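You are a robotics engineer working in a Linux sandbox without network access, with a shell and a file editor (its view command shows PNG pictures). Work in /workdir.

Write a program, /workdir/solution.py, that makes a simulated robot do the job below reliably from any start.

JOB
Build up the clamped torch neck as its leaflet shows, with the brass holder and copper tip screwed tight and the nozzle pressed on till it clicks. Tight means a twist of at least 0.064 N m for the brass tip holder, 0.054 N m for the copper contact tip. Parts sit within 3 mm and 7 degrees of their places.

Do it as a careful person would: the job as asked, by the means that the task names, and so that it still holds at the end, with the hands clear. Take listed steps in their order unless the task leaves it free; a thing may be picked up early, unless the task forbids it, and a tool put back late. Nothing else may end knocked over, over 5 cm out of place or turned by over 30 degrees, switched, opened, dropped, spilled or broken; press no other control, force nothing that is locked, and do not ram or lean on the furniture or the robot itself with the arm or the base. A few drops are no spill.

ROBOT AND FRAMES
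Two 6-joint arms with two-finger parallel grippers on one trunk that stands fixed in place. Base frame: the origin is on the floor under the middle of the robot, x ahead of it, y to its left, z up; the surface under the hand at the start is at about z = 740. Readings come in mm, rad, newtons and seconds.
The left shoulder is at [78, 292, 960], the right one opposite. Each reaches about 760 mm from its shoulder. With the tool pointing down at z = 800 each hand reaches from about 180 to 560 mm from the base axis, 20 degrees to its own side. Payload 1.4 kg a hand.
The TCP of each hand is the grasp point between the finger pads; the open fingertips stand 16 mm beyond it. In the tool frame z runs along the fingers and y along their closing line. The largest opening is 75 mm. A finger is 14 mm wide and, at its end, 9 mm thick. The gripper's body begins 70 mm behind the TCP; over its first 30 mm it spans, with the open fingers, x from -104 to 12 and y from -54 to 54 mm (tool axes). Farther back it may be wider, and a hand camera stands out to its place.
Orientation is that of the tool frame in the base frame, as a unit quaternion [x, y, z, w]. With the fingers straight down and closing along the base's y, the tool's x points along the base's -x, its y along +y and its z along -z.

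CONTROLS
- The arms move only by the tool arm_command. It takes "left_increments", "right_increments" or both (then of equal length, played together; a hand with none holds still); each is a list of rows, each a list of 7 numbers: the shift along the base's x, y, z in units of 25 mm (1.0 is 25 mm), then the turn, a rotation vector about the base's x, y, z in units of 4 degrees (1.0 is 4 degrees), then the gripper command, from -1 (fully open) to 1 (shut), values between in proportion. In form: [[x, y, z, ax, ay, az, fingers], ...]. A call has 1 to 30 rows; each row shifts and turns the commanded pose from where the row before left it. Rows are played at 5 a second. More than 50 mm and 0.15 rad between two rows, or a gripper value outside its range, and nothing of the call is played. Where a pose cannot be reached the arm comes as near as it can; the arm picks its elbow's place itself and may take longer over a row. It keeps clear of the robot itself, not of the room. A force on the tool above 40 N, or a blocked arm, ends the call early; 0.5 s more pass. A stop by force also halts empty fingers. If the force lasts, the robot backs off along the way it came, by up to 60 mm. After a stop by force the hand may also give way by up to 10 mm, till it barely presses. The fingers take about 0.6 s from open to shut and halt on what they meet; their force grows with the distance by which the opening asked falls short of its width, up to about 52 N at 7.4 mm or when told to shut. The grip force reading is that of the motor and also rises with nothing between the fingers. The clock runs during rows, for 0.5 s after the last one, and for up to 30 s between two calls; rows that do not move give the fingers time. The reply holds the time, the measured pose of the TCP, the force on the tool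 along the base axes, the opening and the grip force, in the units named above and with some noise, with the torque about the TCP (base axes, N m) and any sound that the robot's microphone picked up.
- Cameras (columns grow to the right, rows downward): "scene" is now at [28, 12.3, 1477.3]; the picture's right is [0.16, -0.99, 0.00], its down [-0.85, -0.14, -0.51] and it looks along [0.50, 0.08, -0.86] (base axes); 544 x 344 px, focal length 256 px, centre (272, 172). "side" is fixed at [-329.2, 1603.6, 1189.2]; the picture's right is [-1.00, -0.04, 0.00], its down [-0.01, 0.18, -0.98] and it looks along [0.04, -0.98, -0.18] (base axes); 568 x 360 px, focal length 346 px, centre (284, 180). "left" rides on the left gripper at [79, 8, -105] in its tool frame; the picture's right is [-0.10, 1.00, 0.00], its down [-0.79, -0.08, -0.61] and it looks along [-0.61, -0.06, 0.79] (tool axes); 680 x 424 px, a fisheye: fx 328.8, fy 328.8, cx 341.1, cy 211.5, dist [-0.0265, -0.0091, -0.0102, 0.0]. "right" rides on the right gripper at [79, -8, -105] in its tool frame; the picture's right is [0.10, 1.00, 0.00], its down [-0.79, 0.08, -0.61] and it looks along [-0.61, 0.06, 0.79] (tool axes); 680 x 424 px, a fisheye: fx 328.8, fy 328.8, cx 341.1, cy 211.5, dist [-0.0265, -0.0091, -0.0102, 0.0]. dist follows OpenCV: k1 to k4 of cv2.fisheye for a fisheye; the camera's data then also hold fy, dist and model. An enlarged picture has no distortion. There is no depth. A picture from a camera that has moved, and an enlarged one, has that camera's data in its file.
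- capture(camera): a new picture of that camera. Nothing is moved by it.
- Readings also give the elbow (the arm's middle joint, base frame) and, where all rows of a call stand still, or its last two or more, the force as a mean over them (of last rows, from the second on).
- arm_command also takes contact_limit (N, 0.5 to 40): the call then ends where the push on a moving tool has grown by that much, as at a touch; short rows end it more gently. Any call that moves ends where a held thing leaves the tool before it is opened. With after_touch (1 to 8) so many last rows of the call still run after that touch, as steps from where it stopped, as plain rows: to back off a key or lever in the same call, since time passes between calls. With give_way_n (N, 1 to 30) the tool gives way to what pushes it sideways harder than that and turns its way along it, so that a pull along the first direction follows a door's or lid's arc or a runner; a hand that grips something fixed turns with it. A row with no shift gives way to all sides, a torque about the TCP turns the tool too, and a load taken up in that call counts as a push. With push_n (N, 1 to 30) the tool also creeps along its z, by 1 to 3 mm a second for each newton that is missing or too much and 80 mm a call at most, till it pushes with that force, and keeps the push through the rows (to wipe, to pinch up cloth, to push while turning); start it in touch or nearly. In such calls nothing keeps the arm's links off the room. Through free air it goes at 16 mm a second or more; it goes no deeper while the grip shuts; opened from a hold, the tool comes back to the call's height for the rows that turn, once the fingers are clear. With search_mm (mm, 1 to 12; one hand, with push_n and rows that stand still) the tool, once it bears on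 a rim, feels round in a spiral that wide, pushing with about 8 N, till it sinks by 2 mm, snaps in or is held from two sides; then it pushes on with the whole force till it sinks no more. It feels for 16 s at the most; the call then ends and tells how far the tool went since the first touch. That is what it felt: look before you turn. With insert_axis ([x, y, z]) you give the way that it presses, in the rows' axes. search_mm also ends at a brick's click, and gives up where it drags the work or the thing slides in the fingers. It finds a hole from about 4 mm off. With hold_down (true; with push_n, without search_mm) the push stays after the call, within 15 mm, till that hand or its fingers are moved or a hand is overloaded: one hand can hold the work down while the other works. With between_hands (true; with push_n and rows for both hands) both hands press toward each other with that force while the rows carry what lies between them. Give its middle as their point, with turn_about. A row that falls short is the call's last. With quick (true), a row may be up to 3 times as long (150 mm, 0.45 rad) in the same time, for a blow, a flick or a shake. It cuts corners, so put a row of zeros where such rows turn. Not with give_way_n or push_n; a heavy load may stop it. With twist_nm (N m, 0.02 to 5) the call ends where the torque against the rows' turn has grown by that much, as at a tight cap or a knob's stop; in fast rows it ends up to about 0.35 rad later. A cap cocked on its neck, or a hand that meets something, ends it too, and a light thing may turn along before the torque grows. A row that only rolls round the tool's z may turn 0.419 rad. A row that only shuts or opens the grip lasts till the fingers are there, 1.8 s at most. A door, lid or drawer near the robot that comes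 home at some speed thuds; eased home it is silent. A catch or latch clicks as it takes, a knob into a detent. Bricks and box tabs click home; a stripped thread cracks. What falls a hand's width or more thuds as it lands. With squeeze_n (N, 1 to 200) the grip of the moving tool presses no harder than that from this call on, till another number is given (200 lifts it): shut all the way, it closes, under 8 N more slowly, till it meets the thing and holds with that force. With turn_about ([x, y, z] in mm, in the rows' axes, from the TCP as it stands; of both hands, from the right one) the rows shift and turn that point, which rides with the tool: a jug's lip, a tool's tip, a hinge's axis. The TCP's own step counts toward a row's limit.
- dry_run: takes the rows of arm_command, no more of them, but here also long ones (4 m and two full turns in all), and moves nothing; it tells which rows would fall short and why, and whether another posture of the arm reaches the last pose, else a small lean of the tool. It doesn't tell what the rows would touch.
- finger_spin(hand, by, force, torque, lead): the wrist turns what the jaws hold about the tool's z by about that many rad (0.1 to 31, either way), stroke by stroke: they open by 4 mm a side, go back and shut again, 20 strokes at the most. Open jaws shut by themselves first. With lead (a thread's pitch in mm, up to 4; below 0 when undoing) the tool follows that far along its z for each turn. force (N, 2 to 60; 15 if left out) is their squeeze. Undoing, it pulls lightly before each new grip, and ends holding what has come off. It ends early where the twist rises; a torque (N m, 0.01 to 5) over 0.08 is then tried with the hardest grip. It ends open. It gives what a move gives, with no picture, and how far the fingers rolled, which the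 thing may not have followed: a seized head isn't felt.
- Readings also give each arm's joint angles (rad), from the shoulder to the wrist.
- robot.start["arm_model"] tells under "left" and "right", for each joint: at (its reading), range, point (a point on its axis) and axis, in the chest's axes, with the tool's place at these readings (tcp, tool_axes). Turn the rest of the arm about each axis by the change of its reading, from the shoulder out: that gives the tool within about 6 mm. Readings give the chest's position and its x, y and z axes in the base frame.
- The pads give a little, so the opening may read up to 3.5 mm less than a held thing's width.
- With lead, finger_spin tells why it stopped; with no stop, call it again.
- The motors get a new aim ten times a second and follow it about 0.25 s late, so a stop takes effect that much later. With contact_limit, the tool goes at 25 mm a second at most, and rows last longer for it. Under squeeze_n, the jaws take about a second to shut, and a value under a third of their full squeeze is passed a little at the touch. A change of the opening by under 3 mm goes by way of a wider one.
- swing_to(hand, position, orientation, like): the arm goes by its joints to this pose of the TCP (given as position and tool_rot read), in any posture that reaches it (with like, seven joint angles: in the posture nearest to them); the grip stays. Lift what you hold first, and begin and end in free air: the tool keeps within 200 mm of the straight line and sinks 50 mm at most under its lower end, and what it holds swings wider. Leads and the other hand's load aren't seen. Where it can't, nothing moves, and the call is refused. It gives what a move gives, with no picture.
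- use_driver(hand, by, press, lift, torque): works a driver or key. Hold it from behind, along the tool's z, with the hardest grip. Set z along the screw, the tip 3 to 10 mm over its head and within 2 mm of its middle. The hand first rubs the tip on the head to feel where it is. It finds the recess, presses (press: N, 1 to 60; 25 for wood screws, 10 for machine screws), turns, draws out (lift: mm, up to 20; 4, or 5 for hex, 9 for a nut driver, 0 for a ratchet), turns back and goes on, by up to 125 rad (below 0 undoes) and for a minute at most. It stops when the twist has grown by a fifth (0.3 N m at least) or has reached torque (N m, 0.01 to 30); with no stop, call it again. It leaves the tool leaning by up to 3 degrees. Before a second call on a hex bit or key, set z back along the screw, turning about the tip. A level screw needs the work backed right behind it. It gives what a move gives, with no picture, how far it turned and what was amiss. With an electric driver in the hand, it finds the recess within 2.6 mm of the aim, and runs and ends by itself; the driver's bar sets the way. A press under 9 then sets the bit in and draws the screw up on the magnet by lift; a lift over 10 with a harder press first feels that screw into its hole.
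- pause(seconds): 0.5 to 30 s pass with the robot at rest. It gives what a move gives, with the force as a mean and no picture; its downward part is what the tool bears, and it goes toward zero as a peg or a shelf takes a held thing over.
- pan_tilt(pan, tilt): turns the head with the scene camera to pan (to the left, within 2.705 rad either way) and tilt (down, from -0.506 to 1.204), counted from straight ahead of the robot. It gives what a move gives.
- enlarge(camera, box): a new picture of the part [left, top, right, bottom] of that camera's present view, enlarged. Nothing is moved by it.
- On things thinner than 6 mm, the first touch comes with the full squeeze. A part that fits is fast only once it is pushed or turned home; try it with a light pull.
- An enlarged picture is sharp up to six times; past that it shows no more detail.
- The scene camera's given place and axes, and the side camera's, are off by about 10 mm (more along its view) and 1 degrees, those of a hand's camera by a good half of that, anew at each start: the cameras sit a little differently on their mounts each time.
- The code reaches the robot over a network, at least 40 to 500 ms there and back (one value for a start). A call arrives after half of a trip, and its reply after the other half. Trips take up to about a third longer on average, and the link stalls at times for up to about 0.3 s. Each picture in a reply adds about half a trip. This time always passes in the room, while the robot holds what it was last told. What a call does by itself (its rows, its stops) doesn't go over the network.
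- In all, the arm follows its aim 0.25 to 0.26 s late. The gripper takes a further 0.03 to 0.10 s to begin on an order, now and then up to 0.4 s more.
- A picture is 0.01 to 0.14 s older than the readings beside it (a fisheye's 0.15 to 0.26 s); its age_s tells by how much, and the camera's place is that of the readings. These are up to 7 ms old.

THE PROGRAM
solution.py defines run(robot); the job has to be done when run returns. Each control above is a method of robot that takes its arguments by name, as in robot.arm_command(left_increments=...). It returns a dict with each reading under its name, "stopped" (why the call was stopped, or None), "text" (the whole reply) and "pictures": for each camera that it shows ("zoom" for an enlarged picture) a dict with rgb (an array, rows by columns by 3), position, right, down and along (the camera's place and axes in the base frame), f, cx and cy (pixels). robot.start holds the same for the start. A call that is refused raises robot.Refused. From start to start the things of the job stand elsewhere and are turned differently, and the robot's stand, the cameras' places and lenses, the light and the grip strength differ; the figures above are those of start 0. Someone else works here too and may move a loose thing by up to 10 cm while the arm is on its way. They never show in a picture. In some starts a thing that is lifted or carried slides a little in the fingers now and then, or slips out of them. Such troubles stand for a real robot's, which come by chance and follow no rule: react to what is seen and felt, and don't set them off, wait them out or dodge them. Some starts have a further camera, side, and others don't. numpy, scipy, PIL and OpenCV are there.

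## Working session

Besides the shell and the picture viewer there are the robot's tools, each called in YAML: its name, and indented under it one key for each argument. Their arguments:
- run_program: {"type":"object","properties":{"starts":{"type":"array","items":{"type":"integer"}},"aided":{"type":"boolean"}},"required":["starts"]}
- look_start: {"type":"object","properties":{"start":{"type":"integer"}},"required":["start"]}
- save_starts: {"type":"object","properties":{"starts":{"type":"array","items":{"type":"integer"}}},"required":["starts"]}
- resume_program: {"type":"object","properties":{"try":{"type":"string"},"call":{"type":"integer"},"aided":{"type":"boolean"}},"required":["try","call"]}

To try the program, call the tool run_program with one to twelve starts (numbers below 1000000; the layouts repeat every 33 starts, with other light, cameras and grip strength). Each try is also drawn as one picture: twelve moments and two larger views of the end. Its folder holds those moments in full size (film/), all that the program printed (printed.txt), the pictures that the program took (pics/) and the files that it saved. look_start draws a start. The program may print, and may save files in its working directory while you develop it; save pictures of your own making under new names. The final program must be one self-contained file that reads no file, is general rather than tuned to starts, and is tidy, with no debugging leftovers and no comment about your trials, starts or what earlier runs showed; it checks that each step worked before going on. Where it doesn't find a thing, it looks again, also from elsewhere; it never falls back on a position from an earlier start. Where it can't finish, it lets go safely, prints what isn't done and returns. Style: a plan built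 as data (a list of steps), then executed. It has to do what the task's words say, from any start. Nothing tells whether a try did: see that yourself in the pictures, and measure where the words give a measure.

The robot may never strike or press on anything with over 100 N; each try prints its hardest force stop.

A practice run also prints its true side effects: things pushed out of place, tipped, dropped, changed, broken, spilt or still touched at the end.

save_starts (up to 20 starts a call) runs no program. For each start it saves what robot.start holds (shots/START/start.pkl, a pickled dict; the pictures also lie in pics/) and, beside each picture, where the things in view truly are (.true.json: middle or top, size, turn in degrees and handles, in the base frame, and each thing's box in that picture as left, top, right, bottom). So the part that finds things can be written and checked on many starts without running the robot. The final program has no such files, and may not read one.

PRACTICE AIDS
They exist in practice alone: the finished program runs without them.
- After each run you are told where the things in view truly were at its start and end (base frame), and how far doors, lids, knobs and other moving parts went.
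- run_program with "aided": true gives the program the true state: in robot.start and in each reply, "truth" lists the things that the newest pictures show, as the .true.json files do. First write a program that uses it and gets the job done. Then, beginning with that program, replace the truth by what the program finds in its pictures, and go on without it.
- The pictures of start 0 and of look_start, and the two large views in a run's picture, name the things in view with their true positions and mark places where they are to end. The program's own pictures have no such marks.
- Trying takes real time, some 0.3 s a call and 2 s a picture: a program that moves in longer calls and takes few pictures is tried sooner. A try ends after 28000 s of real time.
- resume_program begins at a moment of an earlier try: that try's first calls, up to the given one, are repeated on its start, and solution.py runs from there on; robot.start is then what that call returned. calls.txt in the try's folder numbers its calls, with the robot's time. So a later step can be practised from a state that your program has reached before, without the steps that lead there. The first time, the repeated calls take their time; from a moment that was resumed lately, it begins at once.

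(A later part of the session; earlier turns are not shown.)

```bash
cd /workdir; cat src/d_kinematics.py src/e_bench.py
```

```text
# ---------------------------------------------------------------- the arms' kinematics

LIMITS = np.array([[-2.583, 3.019], [-1.535, 2.059], [0.035, 3.054], [-1.535, 1.535], [0.035, 3.106], [-2.059, 2.059]])
LINKS = np.array([[20, 0, 0], [0, 0, 264], [245, 0, 60], [0, 0, -74], [0, 0, 0], [-44, 0, -166.3]])
HOME = np.array([0, 0, 90, 90, 90, 0]) * DEG
STRAIGHT_ELBOW = np.arctan2(60, 245)
FINGERS_DOWN = np.diag([-1.0, 1.0, -1.0])
SHOULDER_PLAY = 0.12 * DEG
STIFFNESS = np.array([360e3, 360e3, 360e3, 18e3, 11e3, 9e3])    # N mm for a radian


def leaning(yaw, lean):
    """Fingers pointing down and, by lean, towards the heading yaw; the closing line is level."""
    return rotation(yaw * UP) @ rotation([0, -lean, 0]) @ FINGERS_DOWN


class Chain:
    """One arm's links, each with a small unknown shift and turn that is learnt from looks at the neck."""

    def __init__(self, side):
        self.sign = 1 if side == "right" else -1
        self.shoulder = np.array([60, -300.0 * self.sign, 960])
        self.axes = np.array([[0, 0, 1], [0, 1, 0], [0, 1, 0], [0, 1, 0], [-1, 0, 0], [0, 0, -1]], float)
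        self.axes[[0, 4, 5]] *= self.sign
        self.errors = np.zeros((7, 6))
        self.doubt = np.tile([5, 5, 5, 0.5 * DEG, 0.5 * DEG, 0.5 * DEG], (7, 1))
        self.doubt[:6, 3:] += 2.5 * DEG * abs(self.axes)
        self.doubt[0, :3], self.doubt[6] = 20, [8, 8, 8, DEG, DEG, DEG]

    def frames(self, q, errors=None):
        """The frame before each joint, and last the tool frame."""
        p, R, frames = self.shoulder, np.eye(3), []
        for k in range(7):
            if errors is not None:
                p, R = p + R @ errors[k, :3], R @ rotation(errors[k, 3:])
            frames.append(frame(p, R if k < 6 else R @ FINGERS_DOWN))
            if k < 6:
                R = R @ rotation(self.axes[k] * (q[k] - HOME[k]))
                p = p + R @ LINKS[k]
        return frames

    def correction(self, q, slack=0.0):
        """What takes a pose as the motors read it to where it truly is."""
        true_q = q - [SHOULDER_PLAY * slack, 0, 0, 0, 0, 0]
        return self.frames(true_q, self.errors)[6] @ inverse(self.frames(q)[6])

    def slopes(self, q, point):
        """How a pose at point, riding on the tool, moves with each link error."""
        frames, columns = self.frames(q, self.errors), []
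        frames[6] = frames[6] @ frame(R=FINGERS_DOWN)
        for T in frames:
            R = T[:3, :3]
            columns.append(np.block([[R, np.cross(R.T, point - T[:3, 3]).T], [np.zeros((3, 3)), R]]))
        return np.hstack(columns)

    def give(self, q, force):
        """How far the joints yield to a force on the tool."""
        *frames, tool = self.frames(q)
        torques = [T[:3, :3] @ axis @ np.cross(tool[:3, 3] - T[:3, 3], force) for T, axis in zip(frames, self.axes)]
        return np.array(torques) / STIFFNESS

    def joints(self, T):
        """The joint angles for a pose as the motors read it; beyond reach the elbow's angle falls below straight."""
        wrist = carry(T, [-44, 0, -166.3]) - self.shoulder
        back = rotation(-heading(wrist) * UP)
        hand = back @ T[:3, :3] @ FINGERS_DOWN
        pitch, roll = np.arctan2(hand[0, 2], hand[2, 2]), np.arcsin(np.clip(-hand[1, 2], -1, 1))
        spin = heading((rotation([-roll, 0, 0]) @ rotation([0, -pitch, 0]) @ hand)[:, 0])
        out, up = np.hypot(*wrist[:2]) - 20 + 74 * np.sin(pitch), wrist[2] + 74 * np.cos(pitch)
        span, upper, fore = np.hypot(out, up), LINKS[1, 2], np.linalg.norm(LINKS[2])
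        lift = np.arctan2(out, up) - np.arccos(np.clip((span ** 2 + upper ** 2 - fore ** 2) / (2 * span * upper), -1, 1))
        droop = STRAIGHT_ELBOW - np.arctan2(up - upper * np.cos(lift), out - upper * np.sin(lift))
        elbow = droop - lift + np.pi / 2 - max(0, span - upper - fore) / 100
        return np.array([self.sign * heading(wrist), lift, elbow, pitch - droop + np.pi / 2,
                         np.pi / 2 - self.sign * roll, -self.sign * spin])

    def solve(self, T, slack=0.0, rounds=4):
        """The joint angles and the motors' pose that put the tool truly at T."""
        aim = T
        for _ in range(rounds):
            aim = inverse(self.correction(self.joints(aim), slack)) @ T
        return self.joints(aim), aim


def headroom(q):
    """How far the joints are from their stops, and the elbow from straight, in rad."""
    return min((q - LIMITS[:, 0]).min(), (LIMITS[:, 1] - q).min(), (q[2] - STRAIGHT_ELBOW - 0.2) / 2)


# ---------------------------------------------------------------- the parts, the bench, and what a hand must keep clear of

TABLE, NECK_HEIGHT = 740.0, 143.0
FINGER_SPHERES = 64     # how many of a hand's spheres come before those of its body


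class Trouble(Exception):
    """A step did not work out."""


@dataclass(eq=False)
class Part:
    """A part of the torch. Its frame sits in the middle of its foot, with z along its axis."""
    name: str
    shape: object
    width: float
    length: float
    band: tuple         # the stretch of its length that has the full width
    low: float          # how far over its foot the fingertips grip it best
    tint: tuple         # log(red / green) and log(green / blue) against the table's grey
    reversible: bool    # whether it looks the same with either end down
    mouth: float        # where its foot meets what it goes on; this and the next are heights over the neck's top face
    loose: float        # where it comes to rest by its own weight
    seat: float         # where it ends
    way: tuple          # how its foot goes on, as (mm forwards, mm over the mouth, degrees leaning back)
    pose: np.ndarray = None     # where it was last seen; None while it is held or lost
    mounted: bool = False
    end_known: bool = False     # whether it has turned out that only this end of it will do as its foot
    tried: list = field(default_factory=list)   # hand poses with which it has been fetched

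    @property
    def radius(self):
        return self.width / 2 / (np.cos(30 * DEG) if self.shape is HOLDER else 1)

    def middle(self, pose):
        return carry(pose, [0, 0, self.length / 2])

    def about(self, middle, R):
        """The pose with this middle and attitude."""
        return frame(middle - R[:, 2] * self.length / 2, R)

    def end_for_end(self, pose):
        return pose @ frame(self.length * UP, FINGERS_DOWN)

    def ends(self, pose):
        return carry(pose, [[0, 0, 0], [0, 0, self.length]])

    def skin(self, depth=0.0):
        """Points just under the outer surface."""
        rim = circle(1, 0, 1)[2] * (self.width / 2 - depth)
        return np.vstack([rim + z * UP for z in np.linspace(self.band[0] + depth, self.band[1] - depth, 4)])

    def spheres(self):
        size = min(self.radius, self.length / 2, 6.0)
        rim = circle(1, 0, 1)[2][::2] * (self.radius - size)
        heights = np.linspace(size, self.length - size, int(self.length / 10) + 2)
        return np.array([np.r_[p + z * UP, size] for z in heights for p in rim])

    def depth(self, R):
        """How far its lowest point is below its middle, in this attitude."""
        return -((np.vstack([self.skin(), self.ends(frame())]) - self.length / 2 * UP) @ R[2]).min()

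    def level(self, R):
        """The attitude made exactly upright or exactly lying, if it nearly is."""
        axis = R[:, 2]
        if 0.1 < abs(axis[2]) < 0.99:
            return R
        return swing(axis, unit(axis * ([0, 0, 1] if abs(axis[2]) > 0.5 else [1, 1, 0]))) @ R

    def spins(self):
        """Turns about its axis that change its outline."""
        return [rotation(a * DEG * UP) for a in ((0, 20, -20) if self.shape is HOLDER else (0,))]

    def attitudes(self, tilt):
        """The ways in which it can rest with its axis at this angle from upright."""
        if tilt in (0, 180):
            return [rotation([tilt * DEG, 0, 0]) @ R for R in self.spins()]
        headings = range(0, 180 if tilt == 90 and self.reversible else 360, 15 if tilt == 90 else 24)
        return [rotation(a * DEG * UP) @ rotation([0, tilt * DEG, 0]) for a in headings]


def hand_spheres(gap, sign):
    """Spheres (x, y, z, radius) that fill the fingers, the gripper's body and its camera, in the tool frame."""
    spheres = []
    for z, r in ((14.5, 1.6), (11, 2), (7, 2.4), (2, 2.9), (-4, 3.4), (-12, 4.3), (-22, 6.2), (-34, 8.5), (-47, 11), (-60, 13)):
        far = -88 if z == -60 else 1.03 * z - 21.5 + 1.4 * r
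        spheres += [(x, side * (gap / 2 + r), z, r) for x in np.linspace(7 - r, far, 4) for side in (1, -1)]
    spheres += [(x, y, z, 19) for x in np.linspace(-88, -4, 5) for y in np.linspace(-38, 38, 4) for z in (-86, -112)]
    spheres += [(84, -8 * sign, -112, 24), (55, -4 * sign, -122, 18), (25, 0, -125, 22), (-44, 0, -160, 48)]
    return np.array(spheres, float)


def placed(spheres, pose):
    return np.c_[carry(pose, spheres[:, :3]), spheres[:, 3]]


def outside(beyond):
    return np.linalg.norm(np.maximum(beyond, 0), axis=1) + np.minimum(beyond.max(1), 0)


def to_box(points, middle, half):
    return outside(abs(points - middle) - half)


def to_cylinder(points, radius, low, high):
    x, y, z = points.T
    return outside(np.c_[np.hypot(x, y) - radius, np.maximum(low - z, z - high)])


def to_rod(points, a, b, radius):
    a, along = np.array(a), np.subtract(b, a)
    nearest = a + np.clip((points - a) @ along / (along @ along), 0, 1)[:, None] * along
    return np.linalg.norm(points - nearest, axis=1) - radius


class Bench:
    """What is known of the bench: the neck's frame (x towards the leaflet), the peg board and the parts."""
    PEGS = ((-125, 8.7, 26), (0, 8.5, 18), (60, 6, 20), (125, 2.7, 18))
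    ROBOT_STAND = frame([50, 0, 798])
    LEADS = ((-120, -700, -143), (125, 394, 22))

    def __init__(self, parts):
        self.parts, self.neck, self.board = parts, None, None

    @property
    def top(self):
        return self.neck[:3, 3]

    @property
    def summit(self):
        """How high the neck's stud, or the highest part on it, stands over its top face."""
        return max([8.0] + [part.loose + part.length for part in self.parts if part.mounted])

    def spots(self, xs, ys):
        """Points on the table, from distances behind the neck and to its left."""
        return carry(self.neck, [[x, y, -NECK_HEIGHT] for x in xs for y in ys])

    def stack(self, shown=None):
        """The neck with the parts that are on it."""
        return Stack([(NECK, frame())] + [(part.shape, inverse(self.neck) @ part.pose)
                                          for part in self.parts if part.mounted], shown)

    def scenery(self, neck=True):
        """Everything known that can hide something, as (shape, pose)."""
        things = [(PLATE, self.neck), (NECK, self.neck)] * neck + [(BOARD, self.board)]
        things += [(part.shape, part.pose) for part in self.parts if neck or not part.mounted]
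        return [thing for thing in things if thing[1] is not None]

    def hidden(self, part, pose, eye):
        """The share of a part that other things hide from an eye."""
        things = Stack(self.scenery() + [(STAND, self.ROBOT_STAND)])
        return things.hides(carry(pose, part.skin(1.0)[::3]), eye, skip=part.shape).mean()

    def floor(self, point, R):
        """The height of what a part stands on that has its middle over this point; a leaning one reaches the table."""
        if 0.1 < abs(R[2, 2]) < 0.97:
            return TABLE
        if self.board is not None and (abs(carry(inverse(self.board), point)[:2]) < BOARD.limits[:2]).all():
            return TABLE + BOARD.length
        return TABLE + Plate.THICK * (abs(carry(inverse(self.neck), point) - Plate.CENTRE)[:2] < Plate.HALF).all()

    def distances(self, points, ignore=()):
        """The distance of each point from the nearest solid thing other than the table."""
        local = carry(inverse(self.neck), points)
        found = [to_box(points, carry(self.ROBOT_STAND, STAND.length / 2 * UP), STAND.limits[[0, 1, 4]] / [1, 1, 2]),
                 to_box(local, *self.LEADS), to_box(local, Plate.CENTRE + 5 * UP, np.r_[Plate.HALF, 5])]
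        found += [to_rod(local, *rod) for rod in Plate.BODY]
        if NECK not in ignore:
            found += [to_cylinder(local, r, -52, top) for r, top in ((13.5, -28), (10, 0), (3, 8))]
        if self.board is not None:
            local = carry(inverse(self.board), points)
            found.append(to_box(local, 0, BOARD.limits[[0, 1, 4]]))
            found += [to_cylinder(local - [x, 0, 0], r, 0, top) for x, r, top in self.PEGS]
        found += [to_cylinder(carry(inverse(part.pose), points), part.radius, 0, part.length)
                  for part in self.parts if part.pose is not None and part.shape not in ignore]
        return np.min(found, 0) - 0.8

    def clearance(self, spheres, ignore=()):
        return (np.minimum(self.distances(spheres[:, :3], ignore), spheres[:, 2] - TABLE) - spheres[:, 3]).min()

    def intrusion(self, spheres):
        """How deep spheres reach into the bench's back row, where the leaflet and the welding sets stand."""
        x, y, z = carry(inverse(self.neck), spheres[:, :3]).T
        height, r = z + NECK_HEIGHT, spheres[:, 3]
        leaflet = np.min([x - 35 - 0.45 * height, 275 - height, 240 - y], 0) + r
        welders = np.min([x - 20, -240 - y, 320 - height], 0) + r
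        return max(0.0, leaflet.max(), welders.max())
```

```bash
cd /workdir; cat src/f_arm.py src/g_calibrate.py
```

```text
# ---------------------------------------------------------------- one arm with its hand and camera

RAISED = np.array([0.0, 0.0, 0.9, 1.5, 1.57, 0.0])
WIDE_OPEN, FULL_SQUEEZE = 75.0, 60.0


def quaternion_matrix(quaternion):
    x, y, z, w = unit(quaternion)
    cross = np.array([[0, -z, y], [z, 0, -x], [-y, x, 0]])
    return np.eye(3) + 2 * w * cross + 2 * cross @ cross


class Link:
    """The robot's controls, keeping the newest readings and the sounds heard."""

    def __init__(self, robot):
        self.robot, self.readings, self.heard = robot, dict(robot.start), ""

    def call(self, control, **arguments):
        try:
            reply = getattr(self.robot, control)(**arguments)
        except self.robot.Refused as refusal:
            raise Trouble(f"{control} was refused: {refusal}") from None
        self.readings.update(reply)
        self.heard += "".join(line for line in reply["text"].splitlines() if line.startswith("heard"))
        return reply


class Arm:
    """Moves the point between the fingers to true poses, and takes pictures whose true poses are known."""

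    def __init__(self, link, side, bench):
        self.link, self.side, self.bench, self.chain = link, side, bench, Chain(side)
        self.lens = link.readings["pictures"][side]
        self.mount = inverse(self.motor_pose) @ camera_pose(self.lens)
        self.fingers = frame()          # the fingers' true frame in the tool frame, as the camera sees them
        self.slack = 0.0                # which side of its play the shoulder is on, -1 to 1
        self.shift = np.zeros(3)        # what the last look added to the learnt link errors
        self.asked = self.motor_pose    # where the motors come to rest under the last command, if nothing hinders them
        self.opening = WIDE_OPEN        # the opening asked for
        self.sightings, self.uncertainty, self.calibrated = [], None, False
        self.load, self.hold = None, None   # the part in the hand and its pose in the fingers' frame
        self.steady, self.random = False, np.random.default_rng(0)

    def read(self, name):
        return np.array(self.link.readings[f"{self.side}_{name}"], float)

    @property
    def q(self):
        return np.delete(self.read("joint angles"), 2)

    @property
    def gap(self):
        return float(self.read("finger_gap"))

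    @property
    def motor_pose(self):
        return frame(self.read("position"), quaternion_matrix(self.read("tool_rot")))

    @property
    def correction(self):
        return frame(self.shift) @ self.chain.correction(self.q, self.slack)

    @property
    def pose(self):
        return self.correction @ self.motor_pose @ self.fingers

    @property
    def camera(self):
        return self.correction @ self.motor_pose @ self.mount

    @property
    def aim(self):
        """The true pose that the hand is meant to have."""
        return self.correction @ self.asked @ self.fingers

    def solve(self, pose, slack=0.0, rounds=4):
        return self.chain.solve(frame(-self.shift) @ pose @ inverse(self.fingers), slack, rounds)

    def reach(self, *poses):
        return min(headroom(self.solve(pose, rounds=1)[0]) for pose in poses)

    def outward(self, point):
        return heading(point - self.chain.shoulder)

    # -- moving

    def rows(self, aims):
        steps = [difference(b, a) for a, b in zip([self.asked] + aims, aims)]
        grip = float(np.clip(1 - 2 * self.opening / WIDE_OPEN, -1, 1))
        return [[*map(float, step[:3] / 25), *map(float, step[3:] / (4 * DEG)), grip] for step in steps]

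    def play(self, aims, trim=0.0, **options):
        """Sends the motors through these poses, a row each; trim is how much of the final miss to make up for."""
        rows, shoulder = self.rows(aims), [self.q[0]] + [self.chain.joints(aim)[0] for aim in aims[:-1]]
        self.steady = False
        for first in range(0, len(rows), 30):
            reply = self.link.call("arm_command", **{f"{self.side}_increments": rows[first:first + 30]}, **options)
            if reply["stopped"] or "out of reach" in reply["text"]:
                self.asked = self.motor_pose
                raise Trouble(f"the {self.side} arm stopped short: {reply['stopped'] or 'out of reach'}")
        for turn in np.diff(shoulder + [self.q[0]]):
            self.slack = float(np.clip(self.slack + turn / SHOULDER_PLAY, -1, 1))
        self.asked = nudged(aims[-1], trim * difference(self.motor_pose, aims[-1]))
        return reply

    def follow(self, poses, trim=0.0):
        aims, slack, shoulder = [], self.slack, self.q[0]
        for pose in poses:
            turn = self.solve(pose, slack)[0][0] - shoulder
            slack, shoulder = float(np.clip(slack + turn / SHOULDER_PLAY, -1, 1)), shoulder + turn
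            aims.append(self.solve(pose, slack)[1])
        return self.play(aims, trim)

    def line(self, goal, step=12.0, trim=0.0):
        start = self.aim
        way = difference(goal, start)
        count = int(max(np.linalg.norm(way[:3]) / step, np.linalg.norm(way[3:]) / 0.1)) + 1
        return self.follow([nudged(start, way * k / count) for k in range(1, count + 1)], trim)

    def settle(self, goal, step, tolerance=0.9):
        """Goes to a pose and nudges the hand till the readings put it there, or till it bears on something."""
        free = self.read("force")[2]
        for _ in range(3):
            self.line(goal, step, trim=0.5)
            miss = difference(self.pose, goal)[:3]
            if miss[2] > 0.5 and self.read("force")[2] > free + 5:
                self.line(raised(goal, miss[2]), step)
                return
            if np.linalg.norm(miss) < tolerance:
                return

    def withdraw(self, goal):
        """Backs away to a pose; if that is out of reach, the shoulder alone lifts the hand."""
        if self.reach(goal) > 0:
            self.line(goal, 6, trim=0.5)
        else:
            self.play([self.chain.frames(self.q - [0, lift, 0, 0, 0, 0])[6] for lift in np.linspace(0.01, 0.1, 9)])

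    def push(self, pose, force):
        """Aims the soft joints past a pose by just so much that the hand, held there, pushes with this force."""
        q = self.solve(pose)[0]
        self.play([self.chain.frames(q + self.chain.give(q, force))[6]] * 2)

    def open(self, opening):
        self.opening, self.load = min(opening, WIDE_OPEN), None
        self.play([self.asked] * 2)

    def shut(self, squeeze):
        self.opening = 0.0
        self.play([self.asked] * 3, squeeze_n=squeeze)

    def holds(self, part):
        return part.width - 4.5 < self.gap < 2 * part.radius + 1.5

    def joint_path(self, corners):
        path = []
        for a, b in zip([self.q] + corners, corners):
            count = int(max(abs(b - a).max() / 0.09, abs((b - a)[:3]).sum() / 0.065, abs((b - a)[1:4].sum()) / 0.08)) + 1
            path += [a + (b - a) * k / count for k in range(1, count + 1)]
        return path

    def risk(self, path, margin):
        """How much closer than its ends allow, or than the margin, a path brings forearm, hand and load to things."""
        carried = hand_spheres(max(self.gap, self.opening), self.chain.sign)
        if self.load is not None:
            carried = np.vstack([carried, placed(self.load.spheres(), self.hold)])
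        room, depth = [], []
        for q in [self.q] + path:
            frames = self.chain.frames(q, self.chain.errors)
            forearm = np.c_[np.linspace(frames[2][:3, 3], frames[3][:3, 3], 5), np.full(5, 50)]
            body = np.vstack([placed(carried, frame(self.shift) @ frames[6] @ self.fingers), forearm])
            room.append(self.bench.clearance(body))
            depth.append(self.bench.intrusion(body))
        rank = np.arange(len(room))
        wanted = np.minimum(margin, np.minimum(room[0] + 2 * rank, room[-1] + 2 * rank[::-1]))
        return max((wanted - room).max(), max(depth) - max(depth[0], depth[-1]))

    def ways(self, end):
        """Ways to six joint angles, as lists of corners, the plainest first."""
        ends, ways = (self.q, end), [[end]]
        detours = [[q - lift * np.array([0, 1, 0, -0.6, 0, 0]) for q in ends] for lift in (0.12, 0.25, 0.45)]
        detours += [[self.chain.joints(raised(backed(self.chain.frames(q)[6], back), up)) for q in ends]
                    for back, up in ((0, 50), (50, 0), (0, 110), (50, 80), (0, 180))]
        for first, last in detours:
            ways += [[first, end], [last, end], [first, last, end]]
        scatter = [0, -0.2, 0, 0, 0, 0], [0, 0.2, 0.2, 0.25, 0.15, 0.2]
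        ways += [[q + self.random.normal(*scatter) for q in ends] + [end] for _ in range(30)]
        furthest_back = min(-0.35, self.q[1], end[1])
        return [way for way in ways if all(headroom(q) >= 0 and q[1] >= furthest_back for q in way)]

    def travel(self, goal, margin=24.0):
        """Goes to a pose, or to six joint angles, by a way that is clear of everything known and of the robot."""
        end = self.solve(goal)[0] if np.ndim(goal) == 2 else goal
        for share in (1.0, 0.55):
            for path in map(self.joint_path, self.ways(end)):
                if self.risk(path, margin * share) < 1.0:
                    aims = [self.chain.frames(q)[6] for q in path]
                    rows = self.rows(aims[::-1][::-(-len(aims) // 30)][::-1])
                    verdict = self.link.call("dry_run", **{f"{self.side}_increments": rows})["text"]
                    if "fall short" not in verdict:
                        self.play(aims, trim=0.5)
                        return
                    if "no clear posture" in verdict:
                        raise Trouble(f"the {self.side} arm would meet the robot's body")
        raise Trouble(f"there is no clear way for the {self.side} arm")

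    def rise(self):
        """From where it starts, lifts the arm out of the head's view; it never swings outwards past straight ahead."""
        q = self.q
        corners = [np.r_[q[0], min(q[1], 0.1), 1.55, RAISED[3:5], q[5]], np.r_[q[0], RAISED[1:5], q[5]],
                   np.r_[min(q[0], 0), RAISED[1:]]]
        self.play([self.chain.frames(q)[6] for q in self.joint_path(corners)])

    def rest(self):
        if abs(self.q - RAISED)[1:].max() > 0.1:
            self.travel(RAISED)

    # -- looking

    def look(self, points, margin, neck=True):
        """An enlarged picture round these points, with the fingers and the known things as blockers."""
        if not self.steady:
            self.link.call("pause", seconds=0.5)
        self.steady, camera = True, self.camera
        local = carry(inverse(camera), points)
        aside = np.linalg.norm(local[:, :2], axis=1, keepdims=True)
        angle = np.minimum(np.arctan2(aside, local[:, 2:]), 1.3)
        bent = angle * (1 + sum(k * angle ** (2 * n + 2) for n, k in enumerate(self.lens["dist"])))
        pixels = [self.lens["cx"], self.lens["cy"]] + self.lens["f"] * bent * local[:, :2] / aside
        size = np.array(self.lens["rgb"].shape[1::-1])
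        pad = margin * self.lens["f"] / np.linalg.norm(local.mean(0))
        side = np.minimum(np.maximum(np.ptp(pixels, axis=0) + 2 * pad, size / 6), size)
        corner = np.clip((pixels.min(0) + pixels.max(0) - side) / 2, 0, size - side)
        box = [int(n) for n in (*corner, *(corner + side))]
        picture = self.link.call("enlarge", camera=self.side, box=box)["pictures"]["zoom"]
        blockers = self.bench.scenery(neck) + [(Fingers(self.gap), self.pose)]
        return View(picture, camera, blockers + ([] if self.load is None else [(self.load.shape, self.pose @ self.hold)]))

    def find_fingers(self):
        """Measures where the fingertips are from the camera; gives whether they were seen."""
        view = self.look(carry(self.pose, [[0, s * (self.gap / 2 + 8), z] for s in (1, -1) for z in (16, -25)]), 14)
        view.blockers = []
        fit = locate(view, Fingers(self.gap), self.pose, spread(6, 0.3), 14)
        if fit.score > 0.6:
            self.fingers = self.fingers @ inverse(self.pose) @ fit.pose
        return fit.score > 0.6

    def learn(self, view, fit):
        """Takes in a sighting of the neck and solves for the link errors anew."""
        noise = np.linalg.inv(fit.information + np.linalg.inv(spread(50, 30))) + spread(0.45, 0.18)
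        on_tool = self.mount @ inverse(view.pose) @ fit.pose
        self.sightings.append((self.q - [SHOULDER_PLAY * self.slack, 0, 0, 0, 0, 0], on_tool, np.linalg.inv(noise)))
        chain, stiffness = self.chain, np.diag(self.chain.doubt.ravel() ** -2.0)
        for attempt in range(4):
            normal, pull = stiffness.copy(), -stiffness @ chain.errors.ravel()
            for q, seen_on_tool, weight in self.sightings:
                seen = chain.frames(q, chain.errors)[6] @ seen_on_tool
                miss, slopes = difference(self.bench.neck, seen), chain.slopes(q, seen[:3, 3])
                weight = weight / (1 + (miss @ weight @ miss / 15 if attempt > 1 else 0))
                normal, pull = normal + slopes.T @ weight @ slopes, pull + slopes.T @ weight @ miss
            chain.errors = chain.errors + np.linalg.solve(normal, pull).reshape(7, 6)
        self.uncertainty = np.linalg.inv(normal)
        self.shift = self.shift + self.bench.top - (self.correction @ self.motor_pose @ on_tool)[:3, 3]


# ---------------------------------------------------------------- what a hand's camera measures

SEEN = 0.58     # the share of a shape's edges that must show


def facing(point, yaw, lean, back):
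    """A hand pose whose camera sees the point between the fingertips, this far beyond them."""
    R = leaning(yaw, lean)
    return frame(point - back * R @ unit([-79, 0, 105]), R)


def sight_neck(arm, with_plate=False):
    """Looks at the neck and learns from it; gives whether it was seen."""
    bench, doubt = arm.bench, spread(30, 4)
    if arm.sightings:
        slopes = arm.chain.slopes(arm.q, bench.top)
        doubt = 4 * slopes @ arm.uncertainty @ slopes.T + spread(1.2, 0.4)
    radius, arm.shift = min(60.0, 3 + 1.5 * np.sqrt(np.diag(doubt)[:3].max())), np.zeros(3)
    close, bare = arm.look(carry(bench.neck, [[0, 0, 8], [0, 0, -38]]), radius + 14, neck=False), bench.stack(shown=1)
    fit = locate(close, bench.stack() if radius > 10 else bare, bench.neck, doubt, radius)
    if radius > 10:
        fit = Fit([(close, bare)], bench.neck, doubt, fit.pose)
    if fit.score < SEEN:
        return False
    if with_plate:
        wide = arm.look(carry(fit.pose, Plate.CENTRE + [[0, 95, 0], [0, -95, 0]]), 50, neck=False)
        top = fit.pose[:3, 3]
        turns = [turned(fit.pose, angle * DEG, top) for angle in range(-8, 9, 2)]
        starts = [frame(top, swing(moved[:3, :3] @ Plate.CENTRE, carry(moved, Plate.CENTRE) - top) @ moved[:3, :3])
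                  for _, moved in candidates(wide, PLATE, turns, 14)[:3]]
        both = [Fit([(close, bare), (wide, PLATE)], bench.neck, doubt, start) for start in starts]
        fit = max([fit] + both, key=lambda found: (found is not fit and found.score > 0.7) + found.score)
    arm.learn(close, fit)
    return True


def face(arm, point, turn, lean, back, margin=24.0):
    """Brings the hand to where its camera sees a point, or further back if need be; gives whether it could."""
    spheres = hand_spheres(arm.opening, arm.chain.sign)
    for more in (0, 25, 50, 90, 140, 200):
        pose = facing(point, arm.outward(point) + turn * DEG, lean * DEG, back + more)
        if arm.reach(pose) > 0.08 and arm.bench.clearance(placed(spheres, pose)) > 25:
            arm.travel(pose, margin)
            return True
    return False


def calibrate(arm):
    """Learns an arm's errors from looks at the neck, first from afar and then from the postures of the work."""
    top, fingers_seen, arm.opening = arm.bench.top, False, 40.0
    for look in ((0, 15, 130), (35, 10, 110), (-35, 10, 110), (0, 30, 80), (20, 25, 170), (-20, 25, 170)):
        if len(arm.sightings) < 4 and face(arm, top, *look, 24 if arm.sightings else 60):
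            sight_neck(arm, with_plate=True)
    if len(arm.sightings) < 2:
        raise Trouble(f"the {arm.side} hand's camera does not find the neck")
    for look in ((30, 40, 30), (-30, 40, 30), (-55, 55, 30), (0, 50, 30), (55, 55, 30)):
        if face(arm, top + 45 * UP, *look):
            sight_neck(arm)
            fingers_seen = fingers_seen or arm.find_fingers()
    if not fingers_seen:
        raise Trouble(f"the {arm.side} hand's camera does not find its own fingers")
    arm.calibrated = True


def see_part(arm, part, pose, radius, tilt=1.2):
    """Fits a part that is within radius of a pose; if it looks odd, it may also be well tilted from there."""
    view = arm.look(part.ends(pose), radius + part.radius + 3)
    yaw = tilt if abs(pose[2, 2]) > 0.97 and part.shape is not HOLDER else 10
    fit = locate(view, part.shape, pose, spread(0.5 * radius, [tilt, tilt, yaw]), radius, part.spins())
    if fit.score < 0.75:
        tilts = [rotation(10 * DEG * axis) @ R for axis in circle(1, 0, 1)[2][::4] for R in part.spins()]
        other = locate(view, part.shape, pose, spread(radius, 10), radius + 4, tilts + part.spins())
        fit = other if other.score > fit.score + 0.1 else fit
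    return fit


def see_hold(arm):
    """Measures how the held part lies between the fingers; gives whether it was seen."""
    for radius, tilt, enough in ((3, 2.5, 0.7), (12, 8, SEEN)):
        fit = see_part(arm, arm.load, arm.pose @ arm.hold, radius, tilt)
        if fit.score > enough:
            arm.hold = inverse(arm.pose) @ fit.pose
            return True
    return False


def measure_hold(arm):
    if not arm.holds(arm.load):
        raise Trouble(f"the {arm.load.name} is not between the fingers")
    if not see_hold(arm):
        raise Trouble(f"the {arm.load.name} cannot be made out between the fingers")


def sight_loose(arm, part, radius):
    """Looks at a loose part and lines the hand's frame up with it."""
    leaning_over = 0.1 < abs(part.pose[2, 2]) < 0.97
    fit = see_part(arm, part, part.pose, radius, 5 if leaning_over else 1.2)
    if fit.score < SEEN:
        part.pose = None
        raise Trouble(f"the {part.name} is not where it was")
    middle, R = part.middle(part.pose), part.level(fit.pose[:3, :3])
    if middle[2] < TABLE + 70:
        middle[2] = arm.bench.floor(middle, R) + part.depth(R)
    arm.shift = arm.shift + middle - part.middle(fit.pose)
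    part.pose = part.about(middle, R)


def seek_on_neck(arm, part):
    """Looks whether a lost part has stayed on the neck, in its place or caught on top."""
    for turn in (0, 35):
        if part.pose is None and face(arm, arm.bench.top + (part.mouth + 5) * UP, turn, 40, 90):
            sight_neck(arm)
            fits = [see_part(arm, part, frame(arm.bench.top + height * UP), 9) for height in (part.loose, part.mouth)]
            fit = max(fits, key=lambda found: found.score)
            if fit.score > 0.7:
                part.pose, part.mounted = fit.pose, in_place(part, fit.pose, arm.bench.top)


def in_place(part, pose, top):
    offset = pose[:3, 3] - top
    return np.hypot(*offset[:2]) < 3 and offset[2] < part.loose + 4 and tilt_of(pose) < 10 * DEG


def centred(part, pose, eye, top):
    """The pose upright on the neck's axis that lies on the same line of sight."""
    sight = part.middle(pose) - eye
    height = eye[2] + sight[2] * ((top - eye)[:2] @ sight[:2]) / (sight[:2] @ sight[:2])
    return spun(heading(pose[:3, 0]), [*top[:2], height - part.length / 2])


def sight_mounted(arm, part):
    """Looks at a part on the neck, from other sides too if need be; gives the height of its foot over the neck."""
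    for turn in (None, 0, 35, -35):
        if turn is not None:
            arm.withdraw(backed(arm.aim, 25))
            face(arm, part.middle(part.pose), turn, 40, 70)
        if sight_neck(arm):
            fit = see_part(arm, part, part.pose, 4)
            if fit.score > SEEN and in_place(part, fit.pose, arm.bench.top):
                part.pose = centred(part, fit.pose, arm.camera[:3, 3], arm.bench.top)
                return part.pose[2, 3] - arm.bench.top[2]
    part.pose, part.mounted = None, False
    raise Trouble(f"the {part.name} is not on the neck")
```

```bash
cd /workdir; cat src/h_survey.py src/i_finder.py src/j_grasp.py
```

```text
# ---------------------------------------------------------------- the head camera

class Head:
    """Takes sharp pictures of the bench, pieced together from enlargements."""
    TILE = np.array([91, 57])

    def __init__(self, link):
        self.link, self.error = link, frame()

    def glance(self, point=None):
        """A wide picture, after turning to the point if one is given."""
        if point is not None:
            sight = point - self.link.readings["chest position"] - 515 * UP
            self.link.call("pan_tilt", pan=float(heading(sight)),
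                           tilt=float(min(np.arctan2(-sight[2], np.hypot(*sight[:2])), 1.2)))
        picture = self.link.call("capture", camera="scene")["pictures"]["scene"]
        self.wide = View(picture, self.error @ camera_pose(picture))
        return self.wide

    def study(self, points):
        """A sharp picture that covers the space between these points."""
        size = np.array(self.wide.rgb.shape[1::-1])
        hull = cv2.convexHull(np.clip(self.wide.project(points), 0, size - 1).astype(np.float32))
        low, extent = hull.min((0, 1)), np.ptp(hull, axis=(0, 1))
        counts = np.ceil(extent / (self.TILE - 1)).astype(int)
        low = np.clip(low + (extent - counts * (self.TILE - 1)) / 2, 0, size - self.TILE).astype(int)
        zoom = size[0] / self.TILE[0]
        centre = (self.wide.centre + 0.5 - low) * zoom
        rgb = np.zeros((*(counts * (self.TILE - 1) * zoom).astype(int)[::-1], 3), np.uint8)
        for cell in np.ndindex(*counts):
            corner = np.minimum(low + cell * (self.TILE - 1), size - self.TILE)
            square = (corner + self.TILE * [[0, 0], [1, 0], [1, 1], [0, 1]]).astype(np.float32)
            if cv2.intersectConvexConvex(hull, square)[0] > 0:
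                tile = self.link.call("enlarge", camera="scene",
                                      box=[int(n) for n in (*corner, *(corner + self.TILE))])["pictures"]["zoom"]
                scale = self.wide.f * zoom / tile["f"]
                shift = centre - 0.5 - scale * (np.array([tile["cx"], tile["cy"]]) - 0.5)
                cv2.warpAffine(np.asarray(tile["rgb"]), np.c_[scale * np.eye(2), shift], rgb.shape[1::-1], rgb,
                               cv2.INTER_CUBIC, cv2.BORDER_TRANSPARENT)
        return View({"rgb": rgb, "f": self.wide.f * zoom, "cx": centre[0], "cy": centre[1]}, self.wide.pose, shrink=2)


def top_view(view, place, half, step):
    """The picture laid flat on the x-y plane of a frame, and the point that each of its cells shows."""
    x, y = np.meshgrid(*(np.arange(-size, size + 1, step) for size in half), indexing="ij")
    points = carry(place, np.dstack([x, y, 0 * x]))
    ahead = (points - view.eye) @ view.pose[:3, 2] > 100
    pixels = np.where(ahead[..., None], view.project(points), -9).astype(np.float32)
    blur = max(0.3, 0.4 * step * view.f / np.linalg.norm(place[:3, 3] - view.eye))
    return cv2.remap(cv2.GaussianBlur(view.rgb, (0, 0), blur), pixels, None, cv2.INTER_LINEAR).astype(np.float32), points


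def best_slabs(level, points, half, step, yaws, count):
    """Where a rectangle is higher in a top view's level than all that lies round it; the best places first."""
    reach = int((max(half) + 25) * 1.1 / step)
    cells = np.dstack(np.meshgrid(*[np.arange(-reach, reach + 1) * step] * 2, indexing="ij"))
    level = cv2.copyMakeBorder(level, *[reach] * 4, cv2.BORDER_REPLICATE)
    matches = []
    for yaw in yaws:
        beyond = abs(cells @ rotation(yaw * UP)[:2, :2]) - half
        near, inside = (beyond.max(-1) > 4) & (beyond.max(-1) < 25), beyond.max(-1) < 0
        ends = near & (beyond[..., np.argmin(half)] < 0)
        means = [cv2.matchTemplate(level, (area / area.sum()).astype(np.float32), cv2.TM_CCORR)
                 for area in (inside, near & ~ends, ends)]
        matches.append(means[0] - 0.6 * means[1] - 0.4 * means[2])
    matches, found = np.array(matches), []
    for _ in range(count):
        turn, row, column = np.unravel_index(matches.argmax(), matches.shape)
        found.append((points[row, column], yaws[turn]))
        matches[:, np.linalg.norm(points - points[row, column], axis=-1) < 60] = -np.inf
    return found


def clamp_guesses(view):
    """Poses that the neck may have, from dark slabs on a light ground in a wide picture."""
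    flat, points = top_view(view, frame([500, 0, TABLE + 5]), (400, 800), 5)
    level = flat.mean(-1)
    darkness = -np.minimum(level / np.percentile(level, 80), 1.0)
    slabs = best_slabs(darkness, points, Plate.HALF, 5, np.arange(-90, 91, 7.5) * DEG, 4)
    return [frame(point, rotation(yaw * UP)) @ frame(-Plate.CENTRE - 5 * UP) for point, yaw in slabs]


def fit_clamp(view, guess):
    """Fits the clamp's foot and the neck together."""
    foot = carry(guess, Plate.CENTRE)
    turns = [turned(guess, angle * DEG, foot) for angle in range(-12, 13, 2)]
    doubt = spread(25, [1.5, 1.5, 3])
    start = Fit([(view, PLATE)], candidates(view, PLATE, turns, 30)[0][1], doubt).pose
    top = locate(view, NECK, start, spread(8, 1.5), 9).pose
    start = frame(top[:3, 3], swing(carry(start, Plate.CENTRE) - start[:3, 3], carry(start, Plate.CENTRE) - top[:3, 3])
                  @ start[:3, :3])
    return Fit([(view, PLATE), (view, NECK)], frame(start[:3, 3], rotation(heading(start[:3, 0]) * UP)), doubt, start)


def levelling(view, neck):
    """What corrects a camera's pose so that the neck, as it sees it, stands upright on the table."""
    R = swing(neck[:3, 2], UP)
    error = frame(view.eye - R @ view.eye, R)
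    return raised(error, TABLE + NECK_HEIGHT - (error @ neck)[2, 3])


def find_board(view, neck):
    """The pose of the blue peg board, with x towards the end of the thin peg; None if it does not show."""
    flat, points = top_view(view, neck @ frame([-140, -30, BOARD.length - NECK_HEIGHT]), (180, 300), 3)
    blue = np.clip(3 * np.log((flat[..., 2] + 10) / (flat[..., 0] + 10)) - 0.6, 0, 1)
    (point, yaw), = best_slabs(blue, points, (28, 160), 3, np.arange(-45, 46, 2.5) * DEG, 1)
    guess = frame(point - BOARD.length * UP, rotation((yaw - np.pi / 2) * UP) @ neck[:3, :3])
    doubt = spread([5, 5, 0.2], [0.1, 0.1, 2])
    fit = Fit([(view, BOARD)], guess, doubt, candidates(view, BOARD, [guess], 8)[0][1])
    if fit.score < 0.55:
        return None
    hole, peg = (top_view(view, fit.pose @ frame([x, 0, BOARD.length]), (2, 2), 1)[0].mean() for x in (-60, 60))
    return fit.pose if hole < peg else turned(fit.pose, np.pi, fit.pose[:3, 3])


# ---------------------------------------------------------------- finding loose parts in a picture

class Finder:
    """Searches one picture for parts that rest on the bench."""
    CELL = 80.0

    def __init__(self, view, bench):
        self.view, self.bench = view, bench
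        colour = np.log(view.small + 4)
        tints = colour[..., :2] - colour[..., 1:]
        plain = (np.linalg.norm(tints, axis=-1) < 0.25) & (view.small.mean(-1) > np.percentile(view.small, 80) * 0.6)
        self.tints = tints - (np.median(tints[plain], 0) if plain.any() else 0)
        self.field, self.alike = view.field, None

    def likeness(self, points):
        """How well the colour at each point is that of the part sought, 0 to 1."""
        cells = ((self.view.project(points)[None] + 0.5) / self.view.shrink - 0.5).astype(np.float32)
        return cv2.remap(self.alike, cells, None, cv2.INTER_LINEAR)[0]

    def resting(self, part, pose):
        """The pose on the same line of sight at which the part touches what is under it."""
        eye, R = self.view.eye, pose[:3, :3]
        sight = part.middle(pose) - eye
        for floor in (TABLE + BOARD.length, TABLE + Plate.THICK, TABLE):
            middle = eye + sight * (floor + part.depth(R) - eye[2]) / sight[2]
            if self.bench.floor(middle, R) == floor:
                break
        return part.about(middle, R)

    def merit(self, part, fit):
        whole = len(self.view.outline(part.shape, fit.pose, whole=True, hidden=True)[0])
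        colour = np.percentile(self.likeness(carry(fit.pose, part.skin(1.2))), 60)
        return fit.score * min(1.0, 1.6 * fit.count / whole) * min(1.0, 1.5 * colour)

    def attend(self, part):
        """Keeps only those edges in the picture's edge field that lie by the part's colour and on no known thing."""
        off = 0 * self.tints if part.tint is None else (self.tints - part.tint) / (0.14 + 0.3 * np.abs(part.tint))
        self.alike = np.exp(-(off ** 2).sum(-1) / 2).astype(np.float32)
        self.view.field = self.field * np.minimum(1, 1.5 * cv2.dilate(self.alike, np.ones((7, 7))))[..., None]
        self.view.blockers = self.bench.scenery()
        outlines = [carry(other.pose, np.vstack([other.skin(), other.skin(3) * [1, 1, 0] + other.length * UP]))
                    for other in self.bench.parts if other is not part and other.pose is not None]
        outlines += [carry(self.bench.neck, np.vstack([circle(r, 0, 5)[0] + end for end in (a, b)]))
                     for a, b, r in Plate.WITH_NECK]
        for points in outlines:
            cells = (self.view.project(points) / self.view.shrink).astype(np.int32)
            cv2.fillConvexPoly(self.view.field, cv2.convexHull(cells), (0, 0))

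    def find(self, part, places):
        """The best (merit, pose) of the part within half a cell of any of these places."""
        self.attend(part)
        steps = np.arange(-0.7, 0.71, 0.04) * self.CELL
        cell = np.array([[x, y, 12] for x in steps for y in steps])
        places = [place for place in places if self.view.shows(self.view.project(place), -20)
                  and np.sort(self.likeness(place + cell))[-2] > 0.5]
        best = 0.0, None
        for tilts, doubt, weight in (((0,), spread([3, 3, 0.7], [1, 1, 15]), 1.0),
                                     ((90,), spread([4, 4, 0.7], [1.5, 1.5, 10]), 0.95),
                                     ((25, 45, 68), spread([4, 4, 3], 12), 0.85)):
            if best[0] > 0.85 * weight:
                break
            guesses = []
            for place in places:
                poses = [part.about(place + part.depth(R) * UP, R) for tilt in tilts for R in part.attitudes(tilt)]
                guesses += candidates(self.view, part.shape, poses, 0.75 * self.CELL)[:3]
            guesses = [(match * (0.2 + self.likeness(carry(pose, part.skin(1.2))).mean()), self.resting(part, pose))
                       for match, pose in guesses]
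            for _, pose in sorted(guesses, key=lambda guess: -guess[0])[:5]:
                fit = Fit([(self.view, part.shape)], pose, doubt, rounds=((5, 20), (3, 10), (2.5, 1)))
                best = max(best, (weight * self.merit(part, fit), fit.pose), key=lambda found: found[0])
        return best


# ---------------------------------------------------------------- choosing how to grip and where to set down

FINGERTIP = np.array([[7, 0, 16], [-5, 0, 16]])
SPARE_REACH = 0.06
CLOSE_LOOK = 14.0   # how far short of its grip the hand takes a last look
WORKING_LEANS = (45, 38, 30, 20, 52, 60, 68, 76)
BITES = (12, 8, 5.5, 4.2)
OTHER_LEANS = (10, 0, -15, -30, -45, -60, 90, 105, 120, 135)


@dataclass
class Grasp:
    """A hand's pose on a part that rests on the bench."""
    cost: float
    foot: np.ndarray
    hand: np.ndarray
    hover: np.ndarray
    opening: float


def grip(spin, lean, low, bite=12.0):
    """The fingers in a part's frame: low is their tips' height over its foot, bite their reach past its axis."""
    R = leaning(0, lean)
    tips = FINGERTIP @ R.T
    return spun(spin) @ frame([bite - tips[:, 0].max(), 0, low - tips[:, 2].min()], R)


def purchase(part, hand):
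    """How many mm of a part's length lie well between the pads."""
    x, _, z = carry(inverse(hand), np.arange(*part.band)[:, None] * UP).T
    return np.clip(np.min([7 - x, 16 - z, 0.7 * (21 + x - z), z + 12], 0) / 2.5, 0, 1).sum()


def poised(hold, foot):
    """The hand pose that has its part's foot in this frame, the fingers leaning towards the frame's x."""
    hand = inverse(hold)
    return foot @ spun(np.pi / 2 - heading(hand[:3, 1])) @ hand


def stance(arm, part, hold):
    """The reach that an arm has to spare in putting a held part on, and the best frame for it on the neck's top."""
    bench, body, found = arm.bench, hand_spheres(30, arm.chain.sign)[FINGER_SPHERES:], []
    steepest = rotation([0, -max(key[2] for key in part.way) * DEG, 0])
    feet = [frame((bench.summit + 20) * UP), frame(part.mouth * UP, steepest), frame(part.loose * UP)]
    for turn in (0, 15, -15, 30, -30, 45, -45):
        base = spun(arm.outward(bench.top) + turn * DEG, bench.top)
        hands = [poised(hold, base @ foot) for foot in feet]
        room = min(bench.clearance(placed(body, hand)) for hand in hands)
        found.append((min(arm.reach(*hands), 0.25, (room - 6) / 50) - abs(turn) / 1500, base))
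    return max(found, key=lambda item: item[0])


def over_table(hand, spheres=hand_spheres(10, 0)):
    """Whether a hand points downwards and is wholly above the table."""
    return hand[2, 2] < -0.2 and (spheres[:, :3] @ hand[2, :3] - spheres[:, 3]).min() + hand[2, 3] > TABLE


def weigh(arm, part, foot, hand, cost=0.0):
    """The grasp with this hand pose on a resting part; None if the hand cannot see it, come in or lift it."""
    def room(gap, poses, ignore=()):
        spheres = hand_spheres(gap, arm.chain.sign)
        spheres[:, 3] += 0.05 * np.linalg.norm(spheres[:, :3] - 14 * UP, axis=1)
        return arm.bench.clearance(np.vstack([placed(spheres, pose) for pose in poses]), ignore)

    if not over_table(hand) or arm.reach(hand) < SPARE_REACH:
        return None
    if room(part.width, [raised(hand, lift) for lift in (0, 15, 35)], [part.shape]) < 0:
        return None
    hover = backed(hand, 30)
    while to_cylinder(carry(inverse(foot) @ hover, FINGERTIP), part.radius, 0, part.length).min() < 16:
        hover = backed(hover, 6)
    reach, found = arm.reach(hand, hover, raised(hand, 35)), []
    for opening in 2 * part.radius + np.array([14, 10, 7]):
        spare = room(opening, [raised(hand, 4), backed(hand, 10), backed(hand, 20), hover])
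        if reach > SPARE_REACH and min(spare, room(opening, [hand])) >= 0:
            found.append(Grasp(cost + 20 * max(0, 0.3 - reach) + 3 * max(0, 4 - spare), foot, hand, hover, opening))
    if not found:
        return None
    grasp = min(found, key=lambda grasp: grasp.cost)
    hidden = max(arm.bench.hidden(part, foot, (pose @ arm.mount)[:3, 3]) for pose in (hover, backed(hand, CLOSE_LOOK)))
    grasp.cost += 10 * hidden
    return grasp if hidden < 0.6 else None


def best_grasp(arm, part, pose, leans, near=None, either_end=True, bites=BITES):
    """The cheapest grasp with any of these leans, given with their costs; the hand should be turned like near."""
    feet = [pose] + (part.reversible and either_end) * [part.end_for_end(pose)]
    options = []
    for lean, higher, bite in product(leans, (0, 1.2, 3, 7, 14, 28), bites):
        held = grip(0, lean * DEG, part.low + higher, bite)
        length = purchase(part, held)
        for foot, spin in product(feet, np.arange(0, 360, 15) * DEG):
            hand = foot @ spun(spin) @ held
            if length > 3 and over_table(hand):
                cost = leans[lean] + higher / 3 + (12 - bite) / 4 + max(0, 8 - length)
                cost += 5 * abs(wrapped(spin - 30 * DEG, 60 * DEG)) * (part.shape is HOLDER)
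                cost += 0 if near is None else 4 * angle_between(hand, near)
                cost += sum(5 * np.exp(-(angle_between(hand, other) / 0.4) ** 2) for other in part.tried)
                options.append((cost, pose if part.end_known else foot, hand))
    best = None
    for cost, foot, hand in sorted(options, key=lambda option: option[0]):
        if best is not None and cost >= best.cost:
            break
        grasp = weigh(arm, part, foot, hand, cost)
        if grasp is not None and (best is None or grasp.cost < best.cost):
            best = grasp
    return best


def working_leans(arm, part):
    """The leans of a grip with which an arm can put a part on the neck, and their costs."""
    spare = {lean: stance(arm, part, inverse(grip(0, lean * DEG, part.low)))[0] for lean in WORKING_LEANS}
    return {lean: abs(lean - 45) / 5 + 30 * max(0, 0.2 - reach) for lean, reach in spare.items() if reach > SPARE_REACH}


def free_spots(bench, part):
    """Open places on the table, well apart from one another; the roomiest first."""
    spots = bench.spots(range(-220, -55, 10), range(-230, 190, 10))
    room = bench.distances(spots + 10 * UP, [part.shape])
    merit, found = np.minimum(room, 45) - 0.02 * np.linalg.norm(spots - bench.top, axis=1), []
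    for k in np.argsort(-merit):
        if room[k] > part.radius + 18 and all(np.linalg.norm(spots[k] - spot) > 60 for spot in found):
            found.append(spots[k])
    return found


def resting_place(arm, part, hold, good=lambda foot: True):
    """The grasp with which a held part can be left at a good place on the table; standing, if that can be done."""
    spots = free_spots(arm.bench, part)
    lying = [spun(angle * DEG)[:3, :3] @ rotation([0, np.pi / 2, 0]) for angle in range(0, 360, 45)]
    for R, spot in product([np.eye(3)] + lying + part.reversible * [FINGERS_DOWN], spots):
        foot = part.about(spot + part.depth(R) * UP, R)
        if arm.bench.clearance(placed(part.spheres(), raised(foot, 8)), [part.shape]) > 6:
            feet = [foot @ spun(spin * DEG) for spin in range(0, 360, 15)]
            found = [grasp for grasp in (weigh(arm, part, turn, turn @ inverse(hold)) for turn in feet) if grasp]
            if found and good(foot):
                return min(found, key=lambda grasp: grasp.cost)
    return None


def plan_fetch(arms, part, choice, near=None):
    """Which arm of a choice takes a part, with which grasp, and where it has to change its grip, if it has to."""
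    leans = {arm: working_leans(arm, part) for arm in arms}

    def direct(arm, pose, near=None):
        return best_grasp(arm, part, pose, leans[arm], near, either_end=not part.end_known)

    def cost(option):
        arm, grasp = option
        return grasp.cost + 5 * (not arm.calibrated) + 2 * arms.index(arm)

    options = [(arm, grasp) for arm in choice if (grasp := direct(arm, part.pose, near))]
    if options:
        return *min(options, key=cost), None
    options = [(arm, grasp) for arm, lean, bites in product(choice, WORKING_LEANS + OTHER_LEANS, (BITES, BITES[-1:]))
               if (grasp := best_grasp(arm, part, part.pose, {lean: 0}, near, bites=bites))]
    for arm, grasp in sorted(options, key=cost):
        place = resting_place(arm, part, inverse(grasp.hand) @ grasp.foot,
                              lambda foot: any(direct(other, foot) for other in arms))
        if place is not None:
            return arm, grasp, place
    raise Trouble(f"no grip has been found for the {part.name}")
```

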